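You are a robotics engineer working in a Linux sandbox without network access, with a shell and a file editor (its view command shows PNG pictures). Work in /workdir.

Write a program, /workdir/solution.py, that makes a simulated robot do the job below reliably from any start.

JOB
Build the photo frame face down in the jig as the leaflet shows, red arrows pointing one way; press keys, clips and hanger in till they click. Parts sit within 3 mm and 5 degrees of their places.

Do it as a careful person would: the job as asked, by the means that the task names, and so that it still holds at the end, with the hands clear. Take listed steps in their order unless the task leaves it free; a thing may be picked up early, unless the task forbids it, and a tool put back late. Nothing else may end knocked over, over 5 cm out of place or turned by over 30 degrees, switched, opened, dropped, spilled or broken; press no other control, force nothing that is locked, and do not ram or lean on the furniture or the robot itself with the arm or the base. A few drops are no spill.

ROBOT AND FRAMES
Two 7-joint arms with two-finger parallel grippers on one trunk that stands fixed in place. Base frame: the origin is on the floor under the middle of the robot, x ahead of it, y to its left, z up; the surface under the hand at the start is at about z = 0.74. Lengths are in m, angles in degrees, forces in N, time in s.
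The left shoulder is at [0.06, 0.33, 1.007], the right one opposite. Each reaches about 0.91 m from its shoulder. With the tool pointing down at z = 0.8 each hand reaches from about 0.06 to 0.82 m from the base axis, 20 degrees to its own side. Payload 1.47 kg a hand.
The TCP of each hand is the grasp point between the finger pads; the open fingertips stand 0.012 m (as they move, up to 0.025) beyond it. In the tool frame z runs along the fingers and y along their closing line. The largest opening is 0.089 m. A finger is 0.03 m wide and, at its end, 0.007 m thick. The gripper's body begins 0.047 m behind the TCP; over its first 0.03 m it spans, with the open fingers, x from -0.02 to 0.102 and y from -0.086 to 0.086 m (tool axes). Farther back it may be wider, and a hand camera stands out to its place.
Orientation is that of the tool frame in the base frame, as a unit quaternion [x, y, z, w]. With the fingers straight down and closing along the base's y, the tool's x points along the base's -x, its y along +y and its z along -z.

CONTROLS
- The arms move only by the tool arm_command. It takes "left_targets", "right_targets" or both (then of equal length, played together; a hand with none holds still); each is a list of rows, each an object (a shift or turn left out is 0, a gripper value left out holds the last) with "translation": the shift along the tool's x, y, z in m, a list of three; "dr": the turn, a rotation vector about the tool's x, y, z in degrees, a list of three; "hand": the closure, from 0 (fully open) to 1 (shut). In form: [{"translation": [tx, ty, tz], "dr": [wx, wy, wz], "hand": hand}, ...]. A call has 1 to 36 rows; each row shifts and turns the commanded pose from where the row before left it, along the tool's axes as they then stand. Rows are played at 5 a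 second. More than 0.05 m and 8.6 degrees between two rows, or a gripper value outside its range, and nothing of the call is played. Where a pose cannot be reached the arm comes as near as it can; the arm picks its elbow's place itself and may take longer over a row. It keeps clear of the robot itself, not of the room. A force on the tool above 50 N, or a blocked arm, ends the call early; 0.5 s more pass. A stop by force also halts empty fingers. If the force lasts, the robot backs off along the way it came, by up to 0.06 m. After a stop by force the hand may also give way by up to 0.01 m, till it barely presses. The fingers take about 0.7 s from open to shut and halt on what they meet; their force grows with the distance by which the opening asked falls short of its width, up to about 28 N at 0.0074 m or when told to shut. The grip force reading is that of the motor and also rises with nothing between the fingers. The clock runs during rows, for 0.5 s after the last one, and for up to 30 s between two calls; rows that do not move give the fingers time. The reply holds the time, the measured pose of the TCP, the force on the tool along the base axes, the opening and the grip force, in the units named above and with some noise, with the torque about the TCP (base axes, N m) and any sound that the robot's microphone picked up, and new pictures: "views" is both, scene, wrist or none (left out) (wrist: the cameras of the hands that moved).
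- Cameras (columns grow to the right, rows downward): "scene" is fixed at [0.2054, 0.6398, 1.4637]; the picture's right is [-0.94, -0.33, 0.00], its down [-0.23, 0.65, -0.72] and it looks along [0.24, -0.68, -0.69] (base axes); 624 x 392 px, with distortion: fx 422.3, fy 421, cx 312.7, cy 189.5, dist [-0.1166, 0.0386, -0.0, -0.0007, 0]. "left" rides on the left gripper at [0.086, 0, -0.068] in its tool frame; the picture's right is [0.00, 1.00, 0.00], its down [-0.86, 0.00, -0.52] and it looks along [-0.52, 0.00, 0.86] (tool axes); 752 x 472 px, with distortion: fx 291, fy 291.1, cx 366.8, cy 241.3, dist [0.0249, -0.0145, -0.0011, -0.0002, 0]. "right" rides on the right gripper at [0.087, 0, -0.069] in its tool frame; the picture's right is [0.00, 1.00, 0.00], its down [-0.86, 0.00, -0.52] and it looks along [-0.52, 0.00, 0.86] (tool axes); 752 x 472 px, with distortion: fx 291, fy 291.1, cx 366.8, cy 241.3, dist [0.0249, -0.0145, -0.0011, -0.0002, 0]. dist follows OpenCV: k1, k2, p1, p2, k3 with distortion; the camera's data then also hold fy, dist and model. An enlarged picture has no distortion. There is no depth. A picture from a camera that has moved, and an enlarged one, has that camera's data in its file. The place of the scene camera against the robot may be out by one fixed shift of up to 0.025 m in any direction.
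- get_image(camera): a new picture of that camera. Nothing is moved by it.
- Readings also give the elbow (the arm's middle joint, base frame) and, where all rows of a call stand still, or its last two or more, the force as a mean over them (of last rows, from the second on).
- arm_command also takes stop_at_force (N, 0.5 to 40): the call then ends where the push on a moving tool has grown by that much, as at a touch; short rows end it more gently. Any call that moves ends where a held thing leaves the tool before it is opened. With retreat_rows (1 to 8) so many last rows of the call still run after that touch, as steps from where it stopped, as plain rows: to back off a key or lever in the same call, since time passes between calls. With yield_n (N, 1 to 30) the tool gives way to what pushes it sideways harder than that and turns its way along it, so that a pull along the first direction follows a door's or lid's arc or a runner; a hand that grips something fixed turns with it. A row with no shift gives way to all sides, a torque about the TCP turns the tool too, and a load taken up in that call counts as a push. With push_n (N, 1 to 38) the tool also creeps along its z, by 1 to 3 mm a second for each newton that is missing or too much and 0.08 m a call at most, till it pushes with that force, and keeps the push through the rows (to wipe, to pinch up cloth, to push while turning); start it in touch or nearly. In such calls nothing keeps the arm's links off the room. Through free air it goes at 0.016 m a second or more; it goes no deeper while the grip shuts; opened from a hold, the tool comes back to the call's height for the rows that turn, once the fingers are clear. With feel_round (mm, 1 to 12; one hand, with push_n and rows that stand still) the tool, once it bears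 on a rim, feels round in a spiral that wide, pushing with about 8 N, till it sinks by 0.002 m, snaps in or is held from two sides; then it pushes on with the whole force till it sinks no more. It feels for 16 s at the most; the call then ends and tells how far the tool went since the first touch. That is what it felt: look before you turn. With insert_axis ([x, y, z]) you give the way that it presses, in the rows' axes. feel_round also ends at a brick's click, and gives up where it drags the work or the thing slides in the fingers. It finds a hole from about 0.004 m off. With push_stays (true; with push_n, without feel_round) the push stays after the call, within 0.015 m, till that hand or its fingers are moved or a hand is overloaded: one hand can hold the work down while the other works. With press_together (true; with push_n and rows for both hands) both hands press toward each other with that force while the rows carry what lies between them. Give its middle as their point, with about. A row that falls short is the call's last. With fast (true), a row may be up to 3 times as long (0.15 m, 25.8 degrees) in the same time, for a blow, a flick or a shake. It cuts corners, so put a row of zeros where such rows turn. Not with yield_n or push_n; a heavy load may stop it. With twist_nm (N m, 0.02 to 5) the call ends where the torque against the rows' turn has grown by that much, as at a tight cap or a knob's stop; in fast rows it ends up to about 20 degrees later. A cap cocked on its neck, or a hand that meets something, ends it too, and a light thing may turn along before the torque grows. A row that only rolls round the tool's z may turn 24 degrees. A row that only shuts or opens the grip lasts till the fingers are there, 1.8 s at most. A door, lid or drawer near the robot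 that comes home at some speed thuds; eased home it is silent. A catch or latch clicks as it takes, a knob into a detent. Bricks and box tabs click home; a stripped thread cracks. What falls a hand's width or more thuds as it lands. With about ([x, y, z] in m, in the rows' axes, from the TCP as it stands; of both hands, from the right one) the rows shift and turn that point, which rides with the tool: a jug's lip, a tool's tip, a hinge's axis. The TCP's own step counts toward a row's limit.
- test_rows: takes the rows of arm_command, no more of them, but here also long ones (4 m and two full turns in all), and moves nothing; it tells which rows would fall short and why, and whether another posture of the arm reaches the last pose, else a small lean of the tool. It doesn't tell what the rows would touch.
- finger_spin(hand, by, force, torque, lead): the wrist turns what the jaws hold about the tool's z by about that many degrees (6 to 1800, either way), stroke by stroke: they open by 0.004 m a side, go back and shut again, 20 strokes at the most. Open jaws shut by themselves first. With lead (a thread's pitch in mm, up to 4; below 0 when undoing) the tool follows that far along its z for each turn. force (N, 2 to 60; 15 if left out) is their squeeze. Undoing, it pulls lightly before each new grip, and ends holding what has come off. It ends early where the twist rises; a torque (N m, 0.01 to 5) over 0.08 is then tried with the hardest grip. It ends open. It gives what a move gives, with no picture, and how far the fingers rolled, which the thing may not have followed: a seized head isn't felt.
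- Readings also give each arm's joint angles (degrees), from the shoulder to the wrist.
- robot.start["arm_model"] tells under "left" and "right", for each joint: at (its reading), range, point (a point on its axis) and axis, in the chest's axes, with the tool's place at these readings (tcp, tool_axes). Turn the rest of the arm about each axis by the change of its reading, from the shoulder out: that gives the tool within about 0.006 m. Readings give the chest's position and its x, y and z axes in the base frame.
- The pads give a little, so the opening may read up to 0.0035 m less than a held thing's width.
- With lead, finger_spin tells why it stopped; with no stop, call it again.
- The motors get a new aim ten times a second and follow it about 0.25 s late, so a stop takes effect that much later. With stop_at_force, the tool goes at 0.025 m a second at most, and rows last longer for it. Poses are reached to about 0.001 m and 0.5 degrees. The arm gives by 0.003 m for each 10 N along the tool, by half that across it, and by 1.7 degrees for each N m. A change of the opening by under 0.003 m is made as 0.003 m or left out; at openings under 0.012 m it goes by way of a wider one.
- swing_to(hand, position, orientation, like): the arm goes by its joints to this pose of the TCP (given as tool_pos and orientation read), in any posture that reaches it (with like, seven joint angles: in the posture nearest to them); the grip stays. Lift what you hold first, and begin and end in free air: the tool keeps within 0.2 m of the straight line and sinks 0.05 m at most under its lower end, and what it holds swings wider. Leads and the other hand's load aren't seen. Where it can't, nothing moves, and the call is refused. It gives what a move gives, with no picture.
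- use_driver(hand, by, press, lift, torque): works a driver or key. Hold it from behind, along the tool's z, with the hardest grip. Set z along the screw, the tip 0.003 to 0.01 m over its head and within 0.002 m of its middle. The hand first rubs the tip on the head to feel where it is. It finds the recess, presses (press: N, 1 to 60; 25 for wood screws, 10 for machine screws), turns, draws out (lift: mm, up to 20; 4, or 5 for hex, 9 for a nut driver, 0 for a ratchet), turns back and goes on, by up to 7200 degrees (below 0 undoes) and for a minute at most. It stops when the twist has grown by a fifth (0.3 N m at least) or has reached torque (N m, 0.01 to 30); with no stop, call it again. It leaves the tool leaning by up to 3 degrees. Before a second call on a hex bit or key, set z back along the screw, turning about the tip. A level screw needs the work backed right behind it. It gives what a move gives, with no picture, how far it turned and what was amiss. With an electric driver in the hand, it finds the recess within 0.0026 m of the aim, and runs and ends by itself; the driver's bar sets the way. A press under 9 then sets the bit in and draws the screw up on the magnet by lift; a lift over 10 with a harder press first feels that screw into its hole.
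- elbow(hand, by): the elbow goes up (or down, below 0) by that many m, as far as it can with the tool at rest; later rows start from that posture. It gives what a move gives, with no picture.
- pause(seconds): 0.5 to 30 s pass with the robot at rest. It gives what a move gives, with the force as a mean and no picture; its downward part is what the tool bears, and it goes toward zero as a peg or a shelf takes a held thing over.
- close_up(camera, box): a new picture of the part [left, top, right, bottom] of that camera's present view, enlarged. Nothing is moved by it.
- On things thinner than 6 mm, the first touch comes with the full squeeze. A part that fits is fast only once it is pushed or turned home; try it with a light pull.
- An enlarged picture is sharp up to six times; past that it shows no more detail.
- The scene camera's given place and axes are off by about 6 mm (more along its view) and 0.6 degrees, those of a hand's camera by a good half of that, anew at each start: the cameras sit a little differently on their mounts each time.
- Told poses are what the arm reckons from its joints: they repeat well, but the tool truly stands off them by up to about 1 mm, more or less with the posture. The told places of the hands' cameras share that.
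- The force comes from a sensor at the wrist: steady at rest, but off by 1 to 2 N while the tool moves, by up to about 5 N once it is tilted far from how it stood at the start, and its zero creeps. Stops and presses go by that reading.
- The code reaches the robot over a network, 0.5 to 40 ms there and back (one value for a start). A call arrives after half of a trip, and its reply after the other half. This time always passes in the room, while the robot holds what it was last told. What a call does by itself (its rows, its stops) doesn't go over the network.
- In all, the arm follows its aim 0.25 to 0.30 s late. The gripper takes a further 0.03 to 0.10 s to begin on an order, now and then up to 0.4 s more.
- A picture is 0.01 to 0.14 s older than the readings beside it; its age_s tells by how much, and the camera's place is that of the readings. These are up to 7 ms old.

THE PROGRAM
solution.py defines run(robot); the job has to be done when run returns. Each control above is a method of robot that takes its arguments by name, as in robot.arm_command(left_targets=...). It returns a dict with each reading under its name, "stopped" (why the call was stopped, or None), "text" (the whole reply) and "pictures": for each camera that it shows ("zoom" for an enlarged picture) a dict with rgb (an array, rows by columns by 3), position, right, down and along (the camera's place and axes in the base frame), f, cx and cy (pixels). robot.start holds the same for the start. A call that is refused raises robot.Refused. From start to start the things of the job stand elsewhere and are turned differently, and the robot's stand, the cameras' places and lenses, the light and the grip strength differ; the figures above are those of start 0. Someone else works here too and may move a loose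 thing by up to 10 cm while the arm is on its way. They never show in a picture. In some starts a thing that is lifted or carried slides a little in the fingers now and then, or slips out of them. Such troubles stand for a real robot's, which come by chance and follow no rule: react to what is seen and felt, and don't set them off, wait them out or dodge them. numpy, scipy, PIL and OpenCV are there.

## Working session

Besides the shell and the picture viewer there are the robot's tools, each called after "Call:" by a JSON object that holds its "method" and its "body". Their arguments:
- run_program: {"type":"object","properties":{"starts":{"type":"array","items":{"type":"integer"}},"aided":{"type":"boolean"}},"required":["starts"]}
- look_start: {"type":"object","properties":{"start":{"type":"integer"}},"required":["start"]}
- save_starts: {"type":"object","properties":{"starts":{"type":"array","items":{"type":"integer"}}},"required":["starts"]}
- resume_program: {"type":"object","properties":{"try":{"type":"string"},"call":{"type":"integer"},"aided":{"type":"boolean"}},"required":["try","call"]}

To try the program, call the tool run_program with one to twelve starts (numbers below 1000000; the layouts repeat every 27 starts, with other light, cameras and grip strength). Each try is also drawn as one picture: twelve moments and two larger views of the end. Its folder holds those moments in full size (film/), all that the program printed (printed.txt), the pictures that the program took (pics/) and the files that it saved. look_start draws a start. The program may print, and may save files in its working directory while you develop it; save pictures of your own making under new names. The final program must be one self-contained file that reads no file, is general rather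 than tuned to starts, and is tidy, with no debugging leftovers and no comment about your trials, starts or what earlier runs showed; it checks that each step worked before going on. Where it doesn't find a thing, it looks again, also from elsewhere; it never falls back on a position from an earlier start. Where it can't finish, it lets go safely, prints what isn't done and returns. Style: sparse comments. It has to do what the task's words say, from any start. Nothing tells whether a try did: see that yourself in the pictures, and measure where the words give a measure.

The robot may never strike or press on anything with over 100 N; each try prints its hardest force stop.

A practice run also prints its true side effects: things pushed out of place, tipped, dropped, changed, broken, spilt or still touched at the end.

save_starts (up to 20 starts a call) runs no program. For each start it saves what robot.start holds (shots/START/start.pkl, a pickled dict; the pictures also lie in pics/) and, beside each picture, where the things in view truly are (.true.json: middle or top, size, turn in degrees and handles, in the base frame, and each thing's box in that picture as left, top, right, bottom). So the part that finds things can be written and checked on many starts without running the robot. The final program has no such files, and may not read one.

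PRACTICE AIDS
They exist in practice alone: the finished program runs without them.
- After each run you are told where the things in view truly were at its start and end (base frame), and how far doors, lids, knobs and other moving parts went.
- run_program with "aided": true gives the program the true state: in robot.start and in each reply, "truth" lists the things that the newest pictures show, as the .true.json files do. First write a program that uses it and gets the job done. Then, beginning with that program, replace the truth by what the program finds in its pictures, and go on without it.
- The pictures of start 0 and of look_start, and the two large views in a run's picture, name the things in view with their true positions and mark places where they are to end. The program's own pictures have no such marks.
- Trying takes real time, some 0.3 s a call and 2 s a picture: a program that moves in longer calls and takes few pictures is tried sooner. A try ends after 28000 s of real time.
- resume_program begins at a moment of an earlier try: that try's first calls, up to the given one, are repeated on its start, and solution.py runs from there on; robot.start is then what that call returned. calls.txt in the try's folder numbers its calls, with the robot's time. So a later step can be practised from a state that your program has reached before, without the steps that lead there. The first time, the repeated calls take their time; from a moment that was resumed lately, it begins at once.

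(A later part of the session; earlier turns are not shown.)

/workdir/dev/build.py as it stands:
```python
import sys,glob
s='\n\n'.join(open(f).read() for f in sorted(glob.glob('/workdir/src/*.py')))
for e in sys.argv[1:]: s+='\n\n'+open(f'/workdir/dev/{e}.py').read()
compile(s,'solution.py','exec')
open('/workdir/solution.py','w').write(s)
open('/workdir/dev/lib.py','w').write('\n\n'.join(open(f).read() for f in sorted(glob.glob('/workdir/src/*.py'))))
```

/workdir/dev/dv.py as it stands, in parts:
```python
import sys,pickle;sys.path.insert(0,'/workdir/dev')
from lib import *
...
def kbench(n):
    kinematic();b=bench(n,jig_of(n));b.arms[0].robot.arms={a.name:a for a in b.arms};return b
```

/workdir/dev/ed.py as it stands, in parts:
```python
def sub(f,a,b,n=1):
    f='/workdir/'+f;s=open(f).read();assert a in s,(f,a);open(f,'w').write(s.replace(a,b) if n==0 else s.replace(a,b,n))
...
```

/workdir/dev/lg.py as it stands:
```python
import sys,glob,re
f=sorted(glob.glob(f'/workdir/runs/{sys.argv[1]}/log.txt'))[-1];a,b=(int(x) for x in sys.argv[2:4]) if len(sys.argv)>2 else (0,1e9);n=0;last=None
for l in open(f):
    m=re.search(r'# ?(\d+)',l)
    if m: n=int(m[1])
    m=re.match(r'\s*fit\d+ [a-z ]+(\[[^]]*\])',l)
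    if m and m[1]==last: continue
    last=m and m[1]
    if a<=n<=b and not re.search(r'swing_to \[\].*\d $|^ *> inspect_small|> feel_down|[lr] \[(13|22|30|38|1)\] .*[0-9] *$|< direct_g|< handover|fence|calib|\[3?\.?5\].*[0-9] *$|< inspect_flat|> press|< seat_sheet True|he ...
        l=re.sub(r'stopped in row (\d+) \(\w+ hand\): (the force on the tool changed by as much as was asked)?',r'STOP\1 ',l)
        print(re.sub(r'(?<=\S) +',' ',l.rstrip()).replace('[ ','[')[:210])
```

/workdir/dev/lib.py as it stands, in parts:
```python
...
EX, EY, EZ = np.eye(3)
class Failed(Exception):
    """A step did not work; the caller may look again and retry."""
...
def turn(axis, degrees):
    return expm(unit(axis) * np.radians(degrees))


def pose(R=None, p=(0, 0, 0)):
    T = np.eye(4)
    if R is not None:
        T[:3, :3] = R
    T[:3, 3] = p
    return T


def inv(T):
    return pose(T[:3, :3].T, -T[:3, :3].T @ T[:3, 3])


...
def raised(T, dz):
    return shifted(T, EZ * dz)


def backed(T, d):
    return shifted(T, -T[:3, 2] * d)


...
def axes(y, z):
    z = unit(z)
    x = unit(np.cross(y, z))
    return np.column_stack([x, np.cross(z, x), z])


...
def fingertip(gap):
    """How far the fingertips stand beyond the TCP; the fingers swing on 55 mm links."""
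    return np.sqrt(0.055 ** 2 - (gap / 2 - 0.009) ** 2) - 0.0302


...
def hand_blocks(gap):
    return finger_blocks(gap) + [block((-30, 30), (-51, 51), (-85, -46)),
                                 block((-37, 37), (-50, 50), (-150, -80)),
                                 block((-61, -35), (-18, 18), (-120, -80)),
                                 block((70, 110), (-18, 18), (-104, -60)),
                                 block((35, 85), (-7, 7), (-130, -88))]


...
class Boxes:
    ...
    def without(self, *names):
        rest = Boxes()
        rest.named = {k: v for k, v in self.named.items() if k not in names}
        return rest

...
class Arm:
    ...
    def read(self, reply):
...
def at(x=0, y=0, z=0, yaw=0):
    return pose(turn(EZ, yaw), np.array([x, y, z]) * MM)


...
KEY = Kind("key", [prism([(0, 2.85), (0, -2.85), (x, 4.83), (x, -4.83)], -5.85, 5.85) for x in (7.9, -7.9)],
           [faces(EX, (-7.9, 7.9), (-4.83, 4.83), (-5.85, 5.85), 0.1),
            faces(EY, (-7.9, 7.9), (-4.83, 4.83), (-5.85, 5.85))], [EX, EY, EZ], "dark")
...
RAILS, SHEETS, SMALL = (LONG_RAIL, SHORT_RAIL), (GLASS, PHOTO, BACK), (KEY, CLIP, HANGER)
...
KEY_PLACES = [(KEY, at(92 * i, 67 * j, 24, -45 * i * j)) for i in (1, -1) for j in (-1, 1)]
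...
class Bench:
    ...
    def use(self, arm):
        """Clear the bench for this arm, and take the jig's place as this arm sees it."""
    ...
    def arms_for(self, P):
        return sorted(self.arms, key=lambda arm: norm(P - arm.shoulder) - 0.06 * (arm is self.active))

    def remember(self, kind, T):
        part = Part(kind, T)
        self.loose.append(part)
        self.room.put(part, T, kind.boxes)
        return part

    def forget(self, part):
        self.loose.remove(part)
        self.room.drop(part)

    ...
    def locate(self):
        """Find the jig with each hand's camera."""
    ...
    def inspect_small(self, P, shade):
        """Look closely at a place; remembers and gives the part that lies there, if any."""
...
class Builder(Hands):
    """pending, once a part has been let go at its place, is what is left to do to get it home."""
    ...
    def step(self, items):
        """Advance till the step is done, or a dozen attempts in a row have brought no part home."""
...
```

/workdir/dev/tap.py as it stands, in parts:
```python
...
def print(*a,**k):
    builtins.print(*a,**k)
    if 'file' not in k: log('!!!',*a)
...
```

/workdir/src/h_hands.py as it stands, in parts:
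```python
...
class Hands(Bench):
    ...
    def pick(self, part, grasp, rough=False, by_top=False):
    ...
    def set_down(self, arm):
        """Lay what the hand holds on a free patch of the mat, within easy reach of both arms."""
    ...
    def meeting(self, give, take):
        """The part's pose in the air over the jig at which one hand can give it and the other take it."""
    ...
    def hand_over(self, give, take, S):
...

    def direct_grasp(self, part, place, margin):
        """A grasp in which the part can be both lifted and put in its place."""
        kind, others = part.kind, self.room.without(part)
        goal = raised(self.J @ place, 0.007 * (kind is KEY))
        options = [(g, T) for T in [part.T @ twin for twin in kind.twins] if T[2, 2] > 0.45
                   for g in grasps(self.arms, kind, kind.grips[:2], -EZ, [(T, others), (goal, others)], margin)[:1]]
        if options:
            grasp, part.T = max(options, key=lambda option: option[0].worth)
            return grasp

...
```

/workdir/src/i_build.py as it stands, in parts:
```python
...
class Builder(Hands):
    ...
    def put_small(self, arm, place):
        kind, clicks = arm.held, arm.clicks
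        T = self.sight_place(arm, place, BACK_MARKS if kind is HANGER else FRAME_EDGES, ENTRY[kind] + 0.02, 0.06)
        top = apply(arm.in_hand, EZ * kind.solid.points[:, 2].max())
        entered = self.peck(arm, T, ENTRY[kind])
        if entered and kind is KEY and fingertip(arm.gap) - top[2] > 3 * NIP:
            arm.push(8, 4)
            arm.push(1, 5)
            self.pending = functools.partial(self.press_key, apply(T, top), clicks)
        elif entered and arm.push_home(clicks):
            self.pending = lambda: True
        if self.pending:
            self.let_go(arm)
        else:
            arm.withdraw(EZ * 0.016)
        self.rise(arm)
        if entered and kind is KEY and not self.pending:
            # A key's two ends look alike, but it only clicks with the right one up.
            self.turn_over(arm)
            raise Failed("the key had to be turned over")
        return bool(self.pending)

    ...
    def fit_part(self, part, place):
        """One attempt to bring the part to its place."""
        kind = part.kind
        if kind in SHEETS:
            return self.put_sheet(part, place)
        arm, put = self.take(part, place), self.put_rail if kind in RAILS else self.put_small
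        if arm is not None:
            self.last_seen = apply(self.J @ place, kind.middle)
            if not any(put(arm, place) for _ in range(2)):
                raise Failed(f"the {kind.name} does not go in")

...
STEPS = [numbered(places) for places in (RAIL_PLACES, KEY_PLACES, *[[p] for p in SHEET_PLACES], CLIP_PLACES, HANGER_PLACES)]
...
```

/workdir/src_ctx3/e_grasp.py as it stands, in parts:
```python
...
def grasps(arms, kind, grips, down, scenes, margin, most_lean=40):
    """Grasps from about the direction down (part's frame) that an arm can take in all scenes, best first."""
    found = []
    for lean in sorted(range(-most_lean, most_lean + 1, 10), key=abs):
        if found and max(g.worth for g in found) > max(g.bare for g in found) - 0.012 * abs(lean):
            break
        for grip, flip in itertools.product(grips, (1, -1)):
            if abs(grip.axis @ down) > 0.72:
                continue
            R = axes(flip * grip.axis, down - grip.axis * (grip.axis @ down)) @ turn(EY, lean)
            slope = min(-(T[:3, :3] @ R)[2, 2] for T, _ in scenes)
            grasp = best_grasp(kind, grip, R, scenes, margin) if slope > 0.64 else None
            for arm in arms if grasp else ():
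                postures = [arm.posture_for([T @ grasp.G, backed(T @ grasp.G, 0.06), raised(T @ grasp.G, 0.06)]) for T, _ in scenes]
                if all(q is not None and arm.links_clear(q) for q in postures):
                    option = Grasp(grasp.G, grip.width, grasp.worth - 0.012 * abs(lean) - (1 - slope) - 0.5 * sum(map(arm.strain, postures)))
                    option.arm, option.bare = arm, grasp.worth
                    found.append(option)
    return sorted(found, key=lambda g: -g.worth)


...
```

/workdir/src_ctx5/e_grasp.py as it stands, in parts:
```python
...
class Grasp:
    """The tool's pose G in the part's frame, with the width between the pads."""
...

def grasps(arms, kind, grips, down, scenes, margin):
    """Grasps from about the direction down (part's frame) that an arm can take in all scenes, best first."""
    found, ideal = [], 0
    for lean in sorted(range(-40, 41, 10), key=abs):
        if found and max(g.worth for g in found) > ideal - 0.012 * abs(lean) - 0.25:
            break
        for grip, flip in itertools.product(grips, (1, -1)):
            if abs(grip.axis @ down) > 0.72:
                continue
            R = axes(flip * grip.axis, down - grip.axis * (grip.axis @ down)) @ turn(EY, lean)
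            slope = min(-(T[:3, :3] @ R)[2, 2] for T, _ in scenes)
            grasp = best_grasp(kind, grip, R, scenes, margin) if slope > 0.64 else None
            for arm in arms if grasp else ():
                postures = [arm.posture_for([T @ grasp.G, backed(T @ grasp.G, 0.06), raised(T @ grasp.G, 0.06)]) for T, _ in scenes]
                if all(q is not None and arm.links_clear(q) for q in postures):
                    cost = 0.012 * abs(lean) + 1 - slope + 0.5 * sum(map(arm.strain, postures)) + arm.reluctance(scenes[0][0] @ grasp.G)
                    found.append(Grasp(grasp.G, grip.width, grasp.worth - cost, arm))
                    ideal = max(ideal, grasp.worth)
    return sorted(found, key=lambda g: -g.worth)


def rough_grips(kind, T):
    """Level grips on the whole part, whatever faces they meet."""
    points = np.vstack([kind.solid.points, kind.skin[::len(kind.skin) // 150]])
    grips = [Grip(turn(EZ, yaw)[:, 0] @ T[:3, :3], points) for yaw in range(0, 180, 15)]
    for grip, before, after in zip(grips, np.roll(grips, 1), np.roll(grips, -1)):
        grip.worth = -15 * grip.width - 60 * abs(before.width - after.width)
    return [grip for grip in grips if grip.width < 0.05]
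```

```bash
cd /workdir && python3 dev/lg.py 022_start95 | cut -c1-190 | head -120
```

```text
> locate #2
< locate None 3.6s
 < inspect_small <key [-158. 444. -4.] up [-0.01 -1. -0.01] err [-0.5 0.4 0.3] tilt 91/90 yaw 166/-14.0> 1.6s
 < inspect_small <key [115. 285. 6.] up [-0. -0. 1.] err [-0.1 1. 0.2] tilt 0/0 yaw -129/96.0> 1.7s
 < inspect_small <hanger [-188. -128. 1.] up [0.24 0.16 0.96] err [0.1 -0.3 -0.2] tilt 17/15 yaw 12/-168.0> 11.8s
 < inspect_small <clip [13. -123. 5.] up [-0.96 -0.06 -0.28] err [-0.4 -0. -0.5] tilt 106/106 yaw -74/107.0> 1.9s
 < inspect_small <clip [-107. -318. 5.] up [-0.96 -0.07 -0.28] err [0.1 0.2 -0.7] tilt 106/106 yaw -27/153.0> 1.7s
 < inspect_small <clip [-108. -382. 4.] up [-0.96 -0.08 -0.28] err [0.4 0.2 -1.1] tilt 107/106 yaw -94/86.0> 1.9s
 < inspect_small <clip [-185. -455. -4.] up [0.96 -0.08 -0.28] err [-0.3 0.4 -0.4] tilt 106/106 yaw 58/-122.0> 1.8s
 < inspect_small None 16.8s
 < inspect_small <key [-131. 223. 6.] up [-0. -0. 1.] err [-0.3 1.3 0.5] tilt 0/0 yaw 163/28.0> 1.7s
 < inspect_small None 17.7s
 < inspect_small None 17.1s
 < inspect_small None 17.5s
 < inspect_small <key [-39. 453. -3.] up [-0. 0. 1.] err [-0.4 0.4 0.5] tilt 0/180 yaw -144/-9.0> 2.2s
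> pick #227 <key [115. 285. 6.] up [0. 0. 1.] err [-0.1 1. 0.2] tilt 0/0 yaw 51/96.0> <G left w15.8 1.20 z[0. -0.17 -0.98] in[-10. 0. 26.19]>
 fit0 key [v66 v67] 0.75 [-0.03 -0.04 0.65] [0.94 1.19 -0.01] err [-0.1 1. 0.9] tilt 2/0 yaw 51/96.0
 shut 0.0159 [0. -0.4 0.7]
> put_small #243 left T[92. -67. 24.]
 fit1 marks [v68 v69] 0.95 [0.7 -0.23 -0.3 ] [-0.01 0.02 0.11]
 fit8 key [v70] 0.74 [1.11 0.05 0. ] [-0.09 1.53 0.32] err [0.1 0.7 0.6] tilt 2/2 yaw 45/90.0
 # 254 l [4] [642.1 -101.7 804.9] [0.0, -0.2, 0.8] 0.0159 STOP21
 pecks key left 1 [-0.1 -0. 3.8]
 # 255 l [8] [642. -101.6 804.9] [-0.9, -0.1, 7.8] 0.0159
 # 256 l [1] [642. -101.6 804.9] [0.5, -0.6, 1.5] 0.0159
 # 265 r [2] [638.4 -98.2 803.9] [-0.3, 1.0, 1.0] 0.0 STOP17
 # 267 r [1] [638.4 -98.3 802.5] [-0.4, 1.1, 0.6] 0.0
 push True [-1.2, 0.1, 13.8] [0. -0.1 -1.4] [-0.4 1.1 0.6]
< press_key True 0.2s
> pick #269 <key [-130. 223. 7.] up [0. 0. 1.] err [-0.3 1.3 0.5] tilt 0/0 yaw -17/28.0> <G left w9.7 1.93 z[0. 0. -1.] in[5. 0. 24.99]>
 fit13 key [v71 v72] 0.87 [0.24 -0.42 -0.23] [-0.51 -0.06 0.21] err [-0. 0.9 0.2] tilt 0/0 yaw -17/28.0
 shut 0.0099 [-0.1 0.3 0.7]
> put_small #284 left T[92. 67. 24.]
 fit14 marks [v73 v74] 0.77 [0.99 -0.31 0.94] [0.01 -0.01 0.05]
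 fit21 key [v75] 0.87 [0.3 -0.01 0. ] [0.05 1.14 -0.07] err [-0.3 1. -0.4] tilt 1/0 yaw -45/0.0
 # 297 l [4] [634.1 38.9 803.1] [-0.2, 0.1, 1.4] 0.0099 STOP18
 pecks key left 1 [-0.4 -0.4 5.8]
 # 298 l [8] [634. 39. 803.] [-0.3, 0.3, 8.6] 0.0099
 # 299 l [1] [634. 39. 803.2] [0.0, -0.2, 1.5] 0.0099
 # 305 l [2] [637.9 35.8 803.6] [-0.4, 0.3, 1.1] 0.0 STOP15
 # 307 l [1] [637. 36.3 803.3] [-0.3, 0.1, 0.8] 0.0
 push True [-0.6, 0.3, 13.1] [-0.9 0.5 -0.3] [-0.3 0.1 0.8]
< press_key True 0.1s
> pick #309 <key [-158. 444. -4.] up [-0.01 -1. -0.01] err [-0.5 0.4 0.3] tilt 91/90 yaw 166/-14.0> <G left w15.8 2.00 z[0. 1. 0.01] in[8. 0. 21.3]>
 fit22 key [v76 v77] 0.93 [-0.25 -0.02 0.32] [-0.33 0.55 -0.01] err [-0.7 0.4 0.6] tilt 90/90 yaw 166/-14.0
 shut 0.0159 [-0.3 0.1 0.6]
> set_down #323 left
 # 326 l [2.5] [410.6 151.3 775.8] [-0.2, 0.2, 1.2] 0.0159 STOP19
 < inspect_small <key [-135. 176. 5.] up [0. -1. -0.] err [0.4 1.1 0.6] tilt 90/90 yaw 180/0.0> 1.6s
> pick #342 <key [-135. 176. 5.] up [0. -1. -0.] err [0.4 1.1 0.6] tilt 90/90 yaw 180/0.0> <G left w15.8 2.05 z[0. 1. 0.] in[6. 0. 20.75]>
 fit23 key [v82 v83] 0.94 [-0.06 -0.53 0.43] [0.45 -0.19 -0.16] err [0.4 0.5 1. ] tilt 90/90 yaw 180/0.0
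 shut 0.0159 [-0.2 0.6 0.7]
> set_down #357 left
 # 360 l [2.5] [410.4 149.3 775.3] [0.0, 0.4, 0.9] 0.0159 STOP18
 < inspect_small <key [-135. 176. 6.] up [-0. -1. 0.] err [0.3 1.2 0.6] tilt 90/90 yaw 180/0.0> 1.6s
> pick #376 <key [-135. 176. 6.] up [-0. -1. 0.] err [0.3 1.2 0.6] tilt 90/90 yaw 180/0.0> <G left w15.8 2.05 z[0. 1. -0.] in[6. 0. 20.75]>
 fit24 key [v88 v89] 1.00 [0.05 -0.05 0.28] [0.14 -0.14 -0.04] err [0.4 1.2 0.9] tilt 90/90 yaw 180/0.0
 shut 0.0159 [-0.3 0.4 1. ]
> set_down #392 left
 # 395 l [2.5] [409.5 137. 775.9] [-0.4, 0.1, 1.2] 0.0159 STOP19
 < inspect_small <key [-135. 174. 5.] up [-0. -1. 0.] err [-0.3 0.9 0.5] tilt 90/90 yaw 180/0.0> 1.8s
> pick #412 <key [-135. 174. 5.] up [-0. -1. 0.] err [-0.3 0.9 0.5] tilt 90/90 yaw 180/0.0> <G right w15.8 1.97 z[0. 1. -0.] in[6. 0. 20.74]>
 fit25 key [v94 v95] 1.00 [-0.33 -0.7 0.21] [0.28 -0.11 0.19] err [-0.6 0.2 0.7] tilt 90/90 yaw 180/0.0
 shut 0.0159 [-0.5 1.3 0.7]
> set_down #425 right
 # 428 r [2.5] [408.5 136.8 775.7] [-0.3, 1.0, 0.7] 0.0159 STOP18
 < inspect_small <key [-136. 175. 6.] up [-0. -1. 0.] err [0.1 0.9 0.8] tilt 90/90 yaw 180/0.0> 1.7s
> pick #445 <key [-136. 175. 6.] up [-0. -1. 0.] err [0.1 0.9 0.8] tilt 90/90 yaw 180/0.0> <G right w15.8 1.99 z[0. 1. -0.] in[6. 0. 20.16]>
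 fit26 key [v100 v101] 0.95 [-0.44 -0.84 -0.33] [0.07 -0.16 0.04] err [-0.4 0.1 0.4] tilt 90/90 yaw 180/0.0
 shut 0.0159 [-0.4 0.8 0.6]
> set_down #465 right
 # 468 r [2.5] [408.2 148.4 774.9] [-0.2, 1.2, 0.4] 0.0159 STOP19
 < inspect_small <key [-136. 176. 6.] up [-0. -1. -0.] err [-0.1 1. 0.7] tilt 90/90 yaw -180/0.0> 1.6s
> pick #487 <key [-136. 176. 6.] up [-0. -1. -0.] err [-0.1 1. 0.7] tilt 90/90 yaw -180/0.0> <G left w15.8 1.61 z[0. 0.94 0.34] in[8. 0. 23.24]>
 fit27 key [v106 v107] 1.00 [0. 0.03 -0.32] [0.33 -0.08 -0.07] err [-0.1 1.1 0.4] tilt 90/90 yaw 180/0.0
 shut 0.0159 [0. 0.8 0.8]
> set_down #503 left
 # 506 l [2.5] [409. 136.6 778.7] [-0.5, 0.3, 0.8] 0.0159 STOP19
 < inspect_small <key [-136. 179. 5.] up [-0. -1. 0.] err [0.3 0.8 0.6] tilt 90/90 yaw 180/0.0> 1.6s
> pick #523 <key [-136. 179. 5.] up [-0. -1. 0.] err [0.3 0.8 0.6] tilt 90/90 yaw 180/0.0> <G right w15.8 1.76 z[0. 0.99 0.17] in[6. 0. 22.23]>
 fit28 key [v112 v113] 1.00 [-0.44 -0.77 -0.2 ] [-0. -0.09 0.17] err [-0.1 0. 0.4] tilt 90/90 yaw 180/0.0
 shut 0.0159 [-0.5 0.5 0.3]
> set_down #542 right
 # 545 r [2.5] [408.8 137.2 777.4] [-0.5, 0.3, 0.5] 0.0159 STOP18
 < inspect_small <key [-136. 177. 5.] up [-0. -1. -0.] err [-0.1 1.4 0.6] tilt 90/90 yaw 180/0.0> 1.6s
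> pick #562 <key [-136. 177. 5.] up [-0. -1. -0.] err [-0.1 1.4 0.6] tilt 90/90 yaw 180/0.0> <G left w15.8 1.76 z[0. 0.98 -0.17] in[-5. 0. 22.22]>
 fit29 key [v118 v119] 0.99 [0.23 0.03 0.99] [-1.81 -0.09 -0.1 ] err [0.1 1.4 1.5] tilt 88/90 yaw 180/0.0
 shut 0.0159 [-0.8 0.1 0.7]
> set_down #577 left
 # 580 l [2.5] [409.9 149.4 777.6] [-0.6, 0.4, 1.3] 0.0159 STOP19
 < inspect_small <key [-135. 175. 6.] up [-0. -1. 0.] err [0.2 1.2 0.6] tilt 90/90 yaw -180/0.0> 1.8s
> pick #597 <key [-135. 175. 6.] up [-0. -1. 0.] err [0.2 1.2 0.6] tilt 90/90 yaw -180/0.0> <G left w15.8 1.76 z[0. 0.99 0.17] in[-5. 0. 22.23]>
 fit30 key [v124 v125] 0.96 [-0.04 0.02 0.18] [2. -0.15 -0.17] err [0.1 1.2 0.8] tilt 92/90 yaw -180/0.0
 shut 0.0159 [-0.3 0.2 0.9]
> set_down #610 left
 # 613 l [2.5] [409.3 138.3 777.9] [-0.3, 0.4, 0.9] 0.0159 STOP19
Traceback (most recent call last):
  File "solution.py", line 2465, in run
    try: _run(Tap(robot))
         ~~~~^^^^^^^^^^^^
  File "solution.py", line 2473, in _run
    b.step(STEPS[1]);print(b.faults)
    ~~~~~~^^^^^^^^^^
  File "solution.py", line 2328, in step
    if self.advance(items):
       ~~~~~~~~~~~~^^^^^^^
  File "solution.py", line 2311, in advance
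    parts = self.find(kind, sum(items[name][0] is kind for name in missing))
  File "solution.py", line 2275, in find
    self.gather(kind, count, apply(self.J, STORES[kind]) if near is None else near)
    ~~~~~~~~~~~^^^^^^^^^^^^^^^^^^^^^^^^^^^^^^^^^^^^^^^^^^^^^^^^^^^^^^^^^^^^^^^^^^^^
  File "solution.py", line 2419, in w
    try: r=_f(self,*a,**k)
           ~~^^^^^^^^^^^^^
  File "solution.py", line 1622, in gather
    weak += self.follow_up(self.small_leads(view), 0.28)
            ~~~~~~~~~~~~~~^^^^^^^^^^^^^^^^^^^^^^^^^^^^^^
  File "solution.py", line 1585, in follow_up
    self.inspect_small(P, shade)
    ~~~~~~~~~~~~~~~~~~^^^^^^^^^^
```

```bash
cd /workdir && cat > dev/t2.py <<'E'
from ed import *
e='src/e_grasp.py'
sub(e,'def grasps(arms, kind, grips, down, scenes, margin):','def grasps(arms, kind, grips, down, scenes, margin=0.0015, most_lean=40):')
sub(e,'range(-40, 41, 10)','range(-most_lean, most_lean + 1, 10)')
h='src/h_hands.py'
s=open('/workdir/'+h).read();s=s[:s.index('    def direct_grasp(')]+'''    def direct_grasp(self, part, place, grips, margin=0.0015, most_lean=40):
        """A grasp in which the part can be both lifted and put in its place."""
        kind, others = part.kind, self.room.without(part)
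        goal = raised(self.J @ place, 0.007 * (kind is KEY))
        options = [(g, T) for T in [part.T @ twin for twin in kind.twins] if T[2, 2] > 0.45
                   for g in grasps(self.arms, kind, grips, -EZ, [(T, others), (goal, others)], margin, most_lean)[:1]]
        if options:
            grasp, part.T = max(options, key=lambda option: option[0].worth)
            return grasp

    def handover_grasps(self, part, place):
        """Grasps for one hand to lift the part and the other to take it over, and where they meet."""
        kind, others = part.kind, self.room.without(part)
        goal = raised(self.J @ place, 0.0054 * (kind is KEY))
        for giver in self.arms_for(part.centre):
            pairs = []
            for take in grasps([giver.other], kind, kind.grips[:1], -EZ, [(goal, others)])[:3]:
                for T in [part.T @ twin for twin in kind.twins]:
                    crowded = others.without()
                    for gap in (take.width, take.opening):
                        crowded.put(gap, T @ take.G, [P + 0.002 * np.sign(P - P.mean(0)) for P in hand_blocks(gap)])
                    pairs += [(give, take, T) for give in grasps([giver], kind, kind.grips, -T[2, :3], [(T, crowded)])[:3]]
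            for give, take, T in sorted(pairs, key=lambda pair: -pair[0].worth - pair[1].worth)[:8]:
                S = self.meeting(give, take)
                if S is not None:
                    part.T = T
                    return give, take, S

    def take(self, part, place):
        """Get the part into a hand that can put it in its place; gives that arm, or None if it was only moved."""
        kind, scenes = part.kind, [(part.T, self.room.without(part))]
        grasp = self.direct_grasp(part, place, kind.grips[:2], 0.003) or self.direct_grasp(part, place, kind.grips[:2])
        if grasp:
            self.pick(part, grasp)
            return grasp.arm
        plan = kind in SMALL and part.T[2, 2] < 0.9 and self.handover_grasps(part, place)
        if plan:
            self.pick(part, plan[0])
            self.hand_over(*plan)
            return plan[1].arm
        for grips in (kind.grips, rough_grips(kind, part.T)):
            for grasp in grasps(self.arms, kind, grips, -part.T[2, :3], scenes)[:1]:
                self.pick(part, grasp, rough=True)
                return self.set_down(grasp.arm)
        raise Failed(f"no way to take the {kind.name}")

    def take_key(self, part, place):
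        """A key's ends look alike, but it clicks only with the right one up; held by its very top, it can be tried."""
        ends = KEY.grips[:1]
        grasp = abs(part.T[2, 2]) > 0.99 and self.direct_grasp(part, place, ends, most_lean=0)
        if grasp:
            self.pick(part, grasp, by_top=True)
            return grasp.arm
        arm = self.take(part, place)
        if arm and part.tumbled and grasps(self.arms, KEY, ends, -EZ, [(raised(self.J @ place, 0.007), self.room)], most_lean=0):
            return self.set_down(arm)
        return arm
'''
open('/workdir/'+h,'w').write(s)
i='src/i_build.py'
sub(i,'''            # A key's two ends look alike, but it only clicks with the right one up.
''','')
sub(i,'''        arm, put = self.take(part, place), self.put_rail if kind in RAILS else self.put_small
''','''        arm = (self.take_key if kind is KEY else self.take)(part, place)
        put = self.put_rail if kind in RAILS else self.put_small
''')
E
cd dev && python3 t2.py && cd .. && python3 dev/build.py tap e13 && python3 dev/lint.py; cat > dev/k2.py <<'E'
from dv import *
import time
for n in (14,4,20,8,5):
    b=kbench(n);b.home.update(STEPS[0]);b.use(b.arms[0]);out=[]
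    for k,place in KEY_PLACES:
        part=b.remember(KEY,b.J@at(-135,175,6,20));g=b.direct_grasp(part,place,KEY.grips[:1],most_lean=0);b.forget(part)
        if g:
            give=Grasp(backed(g.G,.0045),g.width,0,g.arm)
            S=[b.meeting(give,Grasp(pose(axes(side*EX,EZ),-EZ*fingertip(g.width)),g.width,0,g.arm.other)) is not None for side in(1,-1)]
        out.append(g and (g.arm.name,(inv(g.G)[:3,3]*1000).round(),S))
    part=b.remember(KEY,b.J@at(-135,175,5,20)@pose(turn(EX,90)));t=time.time();p=b.handover_grasps(part,place)
    print(n,out,p and [(inv(g.G)[:3,3]*1000).round(1) for g in p[:2]],round(time.time()-t),flush=True)
E
cd dev && time python3 k2.py
```

```text
unused run
unused run
no attr set() | lines 2373 longest 144
14 [('right', array([ 6.,  0., 25.]), [True, True]), ('left', array([ 6.,  0., 25.]), [True, True]), ('left', array([ 6.,  0., 25.]), [True, True]), ('left', array([ 6.,  0., 25.]), [True, True])] [array([18. ,  0. , 20.8]), array([ 6. ,  0. , 26.3])] 1
4 [None, None, ('left', array([ 6.,  0., 25.]), [True, True]), ('left', array([ 6.,  0., 25.]), [True, True])] [array([18. ,  0. , 20.8]), array([ 6. ,  0. , 26.3])] 1
20 [('right', array([ 6.,  0., 25.]), [True, True]), ('right', array([ 6.,  0., 25.]), [True, True]), ('right', array([ 6.,  0., 25.]), [True, True]), ('right', array([ 6.,  0., 25.]), [True, True])] [array([18. ,  0. , 20.8]), array([ 6. ,  0. , 26.3])] 2
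8 [('right', array([ 6.,  0., 25.]), [True, True]), ('left', array([ 6.,  0., 25.]), [True, True]), ('left', array([ 6.,  0., 25.]), [True, True]), ('left', array([ 6.,  0., 25.]), [True, True])] [array([18. ,  0. , 20.8]), array([ 6. ,  0. , 26.3])] 1
5 [('left', array([ 6.,  0., 25.]), [True, True]), ('left', array([ 6.,  0., 25.]), [True, True]), ('left', array([ 6.,  0., 25.]), [True, True]), ('left', array([ 6.,  0., 25.]), [True, True])] [array([18. ,  0. , 20.8]), array([ 6. ,  0. , 26.3])] 1
real	0m14.038s
user	0m12.721s
sys	0m1.377s
```

```bash
cd /workdir && cat > dev/e13.py <<'E'
def _run(robot):
    CAP[0]=robot.start['time']+900
    b=Builder(robot);b.home.update(STEPS[0]);b.locate()
    for P in ([0.414,0.19,0.755],[0.66,0.253,0.755],[0.506,0.421,0.746],[0.387,0.412,0.745]): b.inspect_small(np.array(P),'dark')
    b.step(STEPS[1]);print(b.faults)
E
python3 dev/build.py tap e13
```

```text
(no output)
```

Call:
{"method": "resume_program", "body": {"try": "020_start95", "call": 192, "aided": true}}

```text
start 95: the program ran to its end; ended at 1176 s after 410 calls; force stops 0; side effects: none; picture: runs/023_start95/film.png
truly, at the start (base frame, m): short frame rail middle [0.555, 0.205, 0.759], turned 0.0 degrees; long frame rail middle [0.494, 0.102, 0.759], turned 176.0 degrees; short frame rail middle [0.555, 0.277, 0.759], turned 0.0 degrees; long frame rail middle [0.555, 0.349, 0.759], turned 0.0 degrees; small glass pane middle [0.63, -0.247, 0.775], turned 0.0 degrees; mounted photo middle [0.5, -0.247, 0.775], turned 0.0 degrees; photo back middle [0.57, -0.402, 0.776], turned -90.0 degrees; bow tie key middle [0.414, 0.19, 0.755], turned 28.0 degrees; back clip middle [0.559, -0.154, 0.754], turned 107.0 degrees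; bow tie key middle [0.66, 0.253, 0.755], turned 96.0 degrees; back clip middle [0.439, -0.35, 0.754], turned 153.0 degrees; bow tie key middle [0.506, 0.421, 0.746], turned -9.0 degrees; back clip middle [0.362, -0.488, 0.745], turned -122.0 degrees; bow tie key middle [0.387, 0.412, 0.745], turned -14.0 degrees; back clip middle [0.438, -0.414, 0.754], turned 86.0 degrees; toothed brass hanger middle [0.357, -0.16, 0.75], turned -168.0 degrees
truly, at the end (base frame, m): short frame rail middle [0.634, -0.032, 0.768], turned -90.0 degrees; long frame rail middle [0.545, -0.096, 0.768], turned -180.0 degrees; short frame rail middle [0.457, -0.032, 0.768], turned 90.0 degrees; long frame rail middle [0.545, 0.032, 0.768], turned 0.0 degrees; small glass pane middle [0.63, -0.247, 0.775], turned 0.0 degrees; mounted photo middle [0.5, -0.247, 0.775], turned 0.0 degrees; photo back middle [0.57, -0.402, 0.776], turned -90.0 degrees; bow tie key middle [0.415, 0.19, 0.755], turned 28.0 degrees; back clip middle [0.559, -0.154, 0.754], turned 107.0 degrees; back clip middle [0.439, -0.35, 0.754], turned 153.0 degrees; bow tie key middle [0.506, 0.421, 0.746], turned -9.0 degrees; back clip middle [0.362, -0.488, 0.745], turned -122.0 degrees; bow tie key middle [0.387, 0.412, 0.745], turned -14.0 degrees; back clip middle [0.438, -0.414, 0.754], turned 86.0 degrees; toothed brass hanger middle [0.357, -0.16, 0.75], turned -168.0 degrees; keepsake button middle [0.383, 0.488, 0.75], turned -90.0 degrees
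Looking again: the fingers did not close on the key.
Looking again: the fingers did not close on the key.
Looking again: the fingers did not close on the key.
, 0.34) for t in (abs(tilt), 15, 30)):
           ~~~~~~~~~~~^^^^^^^^^^^^^^^^^^^^^^^^^^^^^^^^
  File "solution.py", line 904, in vantage
    self.rest()
    ~~~~~~~~~^^
  File "solution.py", line 757, in rest
    self.share(self.robot.pause(seconds=seconds))
               ~~~~~~~~~~~~~~~~^^^^^^^^^^^^^^^^^
  File "solution.py", line 2391, in g
    if Tap.t>CAP[0]: raise RuntimeError('practice time cap')
                     ^^^^^^^^^^^^^^^^^^^^^^^^^^^^^^^^^^^^^^^
RuntimeError: practice time cap

calls 410 pics 95 t 1176 cpu 154 real 742
```

```bash
cd /workdir && python3 dev/lg.py 023_start95 | cut -c1-190 | head -120
```

```text
> locate #2
< locate None 3.5s
< inspect_small <key [-131. 222. 6.] up [-0. 0. 1.] err [0.1 0.9 0.5] tilt 0/0 yaw 163/28.0> 1.7s
< inspect_small <key [115. 285. 6.] up [-0. 0. 1.] err [-0.1 1.1 0.5] tilt 0/0 yaw -129/96.0> 1.6s
< inspect_small <key [-39. 453. -3.] up [-0.01 0.01 1. ] err [-0.2 0.3 0.6] tilt 1/180 yaw -144/-9.0> 1.5s
< inspect_small <key [-158. 444. -4.] up [0. -1. -0.01] err [-0.4 0.6 0.3] tilt 91/90 yaw 167/-14.0> 1.6s
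> pick #77 <key [115. 285. 6.] up [0. -0. 1.] err [-0.1 1.1 0.5] tilt 0/0 yaw 51/96.0> <G left w15.8 1.20 z[0. -0.17 -0.98] in[-10. 0. 26.19]>
 fit0 key [v23 v24] 0.88 [0.04 -0.16 0.61] [0.44 0.35 0.01] err [-0. 0.9 1.1] tilt 0/0 yaw 51/96.0
 shut 0.0159 [-0.2 -0.5 0.5]
> put_small #93 left T[92. -67. 24.]
 fit1 marks [v25 v26] 0.91 [0.79 -0.63 0.58] [0. 0.01 0.09]
 fit8 key [v27] 0.68 [0.81 -0.01 0.02] [-0.02 -0.21 -0.15] err [1. -0.1 0.9] tilt 0/0 yaw 45/90.0
 # 104 l [4] [642.1 -102.2 805.3] [0.2, -0.5, 0.5] 0.0159 STOP21
 pecks key left 1 [0.4 -0.5 3.8]
 # 105 l [8] [641.9 -102. 805.3] [0.7, -0.3, 7.4] 0.0159
 # 106 l [1] [641.8 -101.9 805.3] [-0.7, 0.2, 3.0] 0.0159
 # 114 r [2] [639.1 -98.5 803.7] [0.0, 0.9, 1.7] 0.0 STOP19
 # 116 r [1] [638.8 -98.4 803.4] [-0.1, 0.7, 1.0] 0.0
 push True [0.1, 0.5, 12.9] [-0.3 0.1 -0.3] [-0.1 0.7 1. ]
< press_key True 0.2s
> pick #118 <key [-129. 223. 7.] up [-0. 0. 1.] err [0.1 0.9 0.5] tilt 0/0 yaw 163/28.0> <G left w15.8 1.82 z[0. 0. -1.] in[6. 0. 25.14]>
 fit13 key [v28 v29] 0.94 [-0.11 -0.04 0.38] [-0.35 -0. -0.07] err [-0.1 0.9 0.9] tilt 1/0 yaw 163/28.0
 shut 0.0159 [-0.3 0. 0.6]
 # 136 l [1.5] [415.6 197. 785.8] [-0.6, -0.1, 0.8] 0.0081 STOP12
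 shut 0.0 [-0.3 0. 0.4]
!!! Looking again: the fingers did not close on the key.
 < inspect_small <key [-132. 223. 6.] up [-0. -0. 1.] err [0.5 0.5 0.5] tilt 0/0 yaw 163/28.0> 1.5s
> pick #156 <key [-132. 223. 6.] up [0. 0. 1.] err [0.5 0.5 0.5] tilt 0/0 yaw -17/28.0> <G left w15.8 1.82 z[0. 0. -1.] in[6. 0. 25.14]>
 fit14 key [v34 v35] 1.00 [0.12 -0.03 0.48] [0.45 -0.11 0.13] err [0.6 0.4 1. ] tilt 1/0 yaw -17/28.0
 shut 0.0159 [-0.5 0.2 0.5]
 # 175 l [1.5] [412.1 185.4 785.8] [-0.4, 0.1, 0.8] 0.0081 STOP13
 shut 0.0 [-0.6 0.1 0.3]
!!! Looking again: the fingers did not close on the key.
 < inspect_small <clip [13. -123. 6.] up [-0.95 -0.08 -0.28] err [-0.8 0.1 -0.2] tilt 107/106 yaw -71/107.0> 2.2s
 < inspect_small <hanger [-188. -128. 1.] up [0.24 0.19 0.95] err [0.4 -0.4 -0.3] tilt 18/16 yaw 12/-168.0> 1.5s
 < inspect_small <clip [-107. -318. 5.] up [-0.96 -0.07 -0.28] err [-0. 0.1 -0.8] tilt 106/106 yaw -27/153.0> 1.5s
 < inspect_small <clip [-108. -382. 5.] up [-0.96 -0.07 -0.28] err [0.3 0.2 -0.8] tilt 106/106 yaw -95/86.0> 1.7s
 < inspect_small None 15.5s
 < inspect_small <clip [-185. -455. -4.] up [0.96 -0.08 -0.27] err [0.3 0.4 -1. ] tilt 105/106 yaw 56/-122.0> 1.5s
 < inspect_small None 15.8s
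 < inspect_small None 16.1s
 < inspect_small None 15.5s
 < inspect_small None 15.5s
 < inspect_small None 15.3s
 < inspect_small None 15.0s
 < inspect_small None 15.2s
 < inspect_small <key [-132. 223. 6.] up [-0. -0.01 1. ] err [0.3 0.5 0.3] tilt 0/0 yaw 163/28.0> 1.5s
> pick #380 <key [-132. 223. 6.] up [0. 0.01 1. ] err [0.3 0.5 0.3] tilt 0/0 yaw -17/28.0> <G right w15.8 1.71 z[0. 0. -1.] in[6. 0. 25.14]>
 fit15 key [v93 v94] 1.00 [-0.5 -0.83 0.21] [0.36 -0.15 0.21] err [-0.2 -0.4 0.5] tilt 1/0 yaw -17/28.0
 shut 0.0159 [-0.6 1.2 0.4]
 # 401 r [1.5] [411.3 184.3 785.8] [-0.2, 0.9, 0.7] 0.0081 STOP12
 shut 0.0 [-0.3 1.2 0.3]
!!! Looking again: the fingers did not close on the key.
Traceback (most recent call last):
  File "solution.py", line 2474, in run
    try: _run(Tap(robot))
         ~~~~^^^^^^^^^^^^
  File "solution.py", line 2483, in _run
    b.step(STEPS[1]);print(b.faults)
    ~~~~~~^^^^^^^^^^
  File "solution.py", line 2337, in step
    if self.advance(items):
       ~~~~~~~~~~~~^^^^^^^
  File "solution.py", line 2320, in advance
    parts = self.find(kind, sum(items[name][0] is kind for name in missing))
  File "solution.py", line 2284, in find
    self.gather(kind, count, apply(self.J, STORES[kind]) if near is None else near)
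    ~~~~~~~~~~~^^^^^^^^^^^^^^^^^^^^^^^^^^^^^^^^^^^^^^^^^^^^^^^^^^^^^^^^^^^^^^^^^^^^
  File "solution.py", line 2428, in w
    try: r=_f(self,*a,**k)
           ~~^^^^^^^^^^^^^
  File "solution.py", line 1620, in gather
    for view in self.sweep(near, tilt):
                ~~~~~~~~~~^^^^^^^^^^^^
  File "solution.py", line 1529, in sweep
    if any(arm.vantage(P, sight_from(toward, t), 0.34) for t in (abs(tilt), 15, 30)):
       ~~~^^^^^^^^^^^^^^^^^^^^^^^^^^^^^^^^^^^^^^^^^^^^^^^^^^^^^^^^^^^^^^^^^^^^^^^^^^
  File "solution.py", line 1529, in <genexpr>
    if any(arm.vantage(P, sight_from(toward, t), 0.34) for t in (abs(tilt), 15, 30)):
           ~~~~~~~~~~~^^^^^^^^^^^^^^^^^^^^^^^^^^^^^^^^
  File "solution.py", line 904, in vantage
    self.rest()
    ~~~~~~~~~^^
  File "solution.py", line 757, in rest
    self.share(self.robot.pause(seconds=seconds))
               ~~~~~~~~~~~~~~~~^^^^^^^^^^^^^^^^^
  File "solution.py", line 2391, in g
    if Tap.t>CAP[0]: raise RuntimeError('practice time cap')
                     ^^^^^^^^^^^^^^^^^^^^^^^^^^^^^^^^^^^^^^^
RuntimeError: practice time cap

!!! calls 410 pics 95 t 1176 cpu 154 real 742
```

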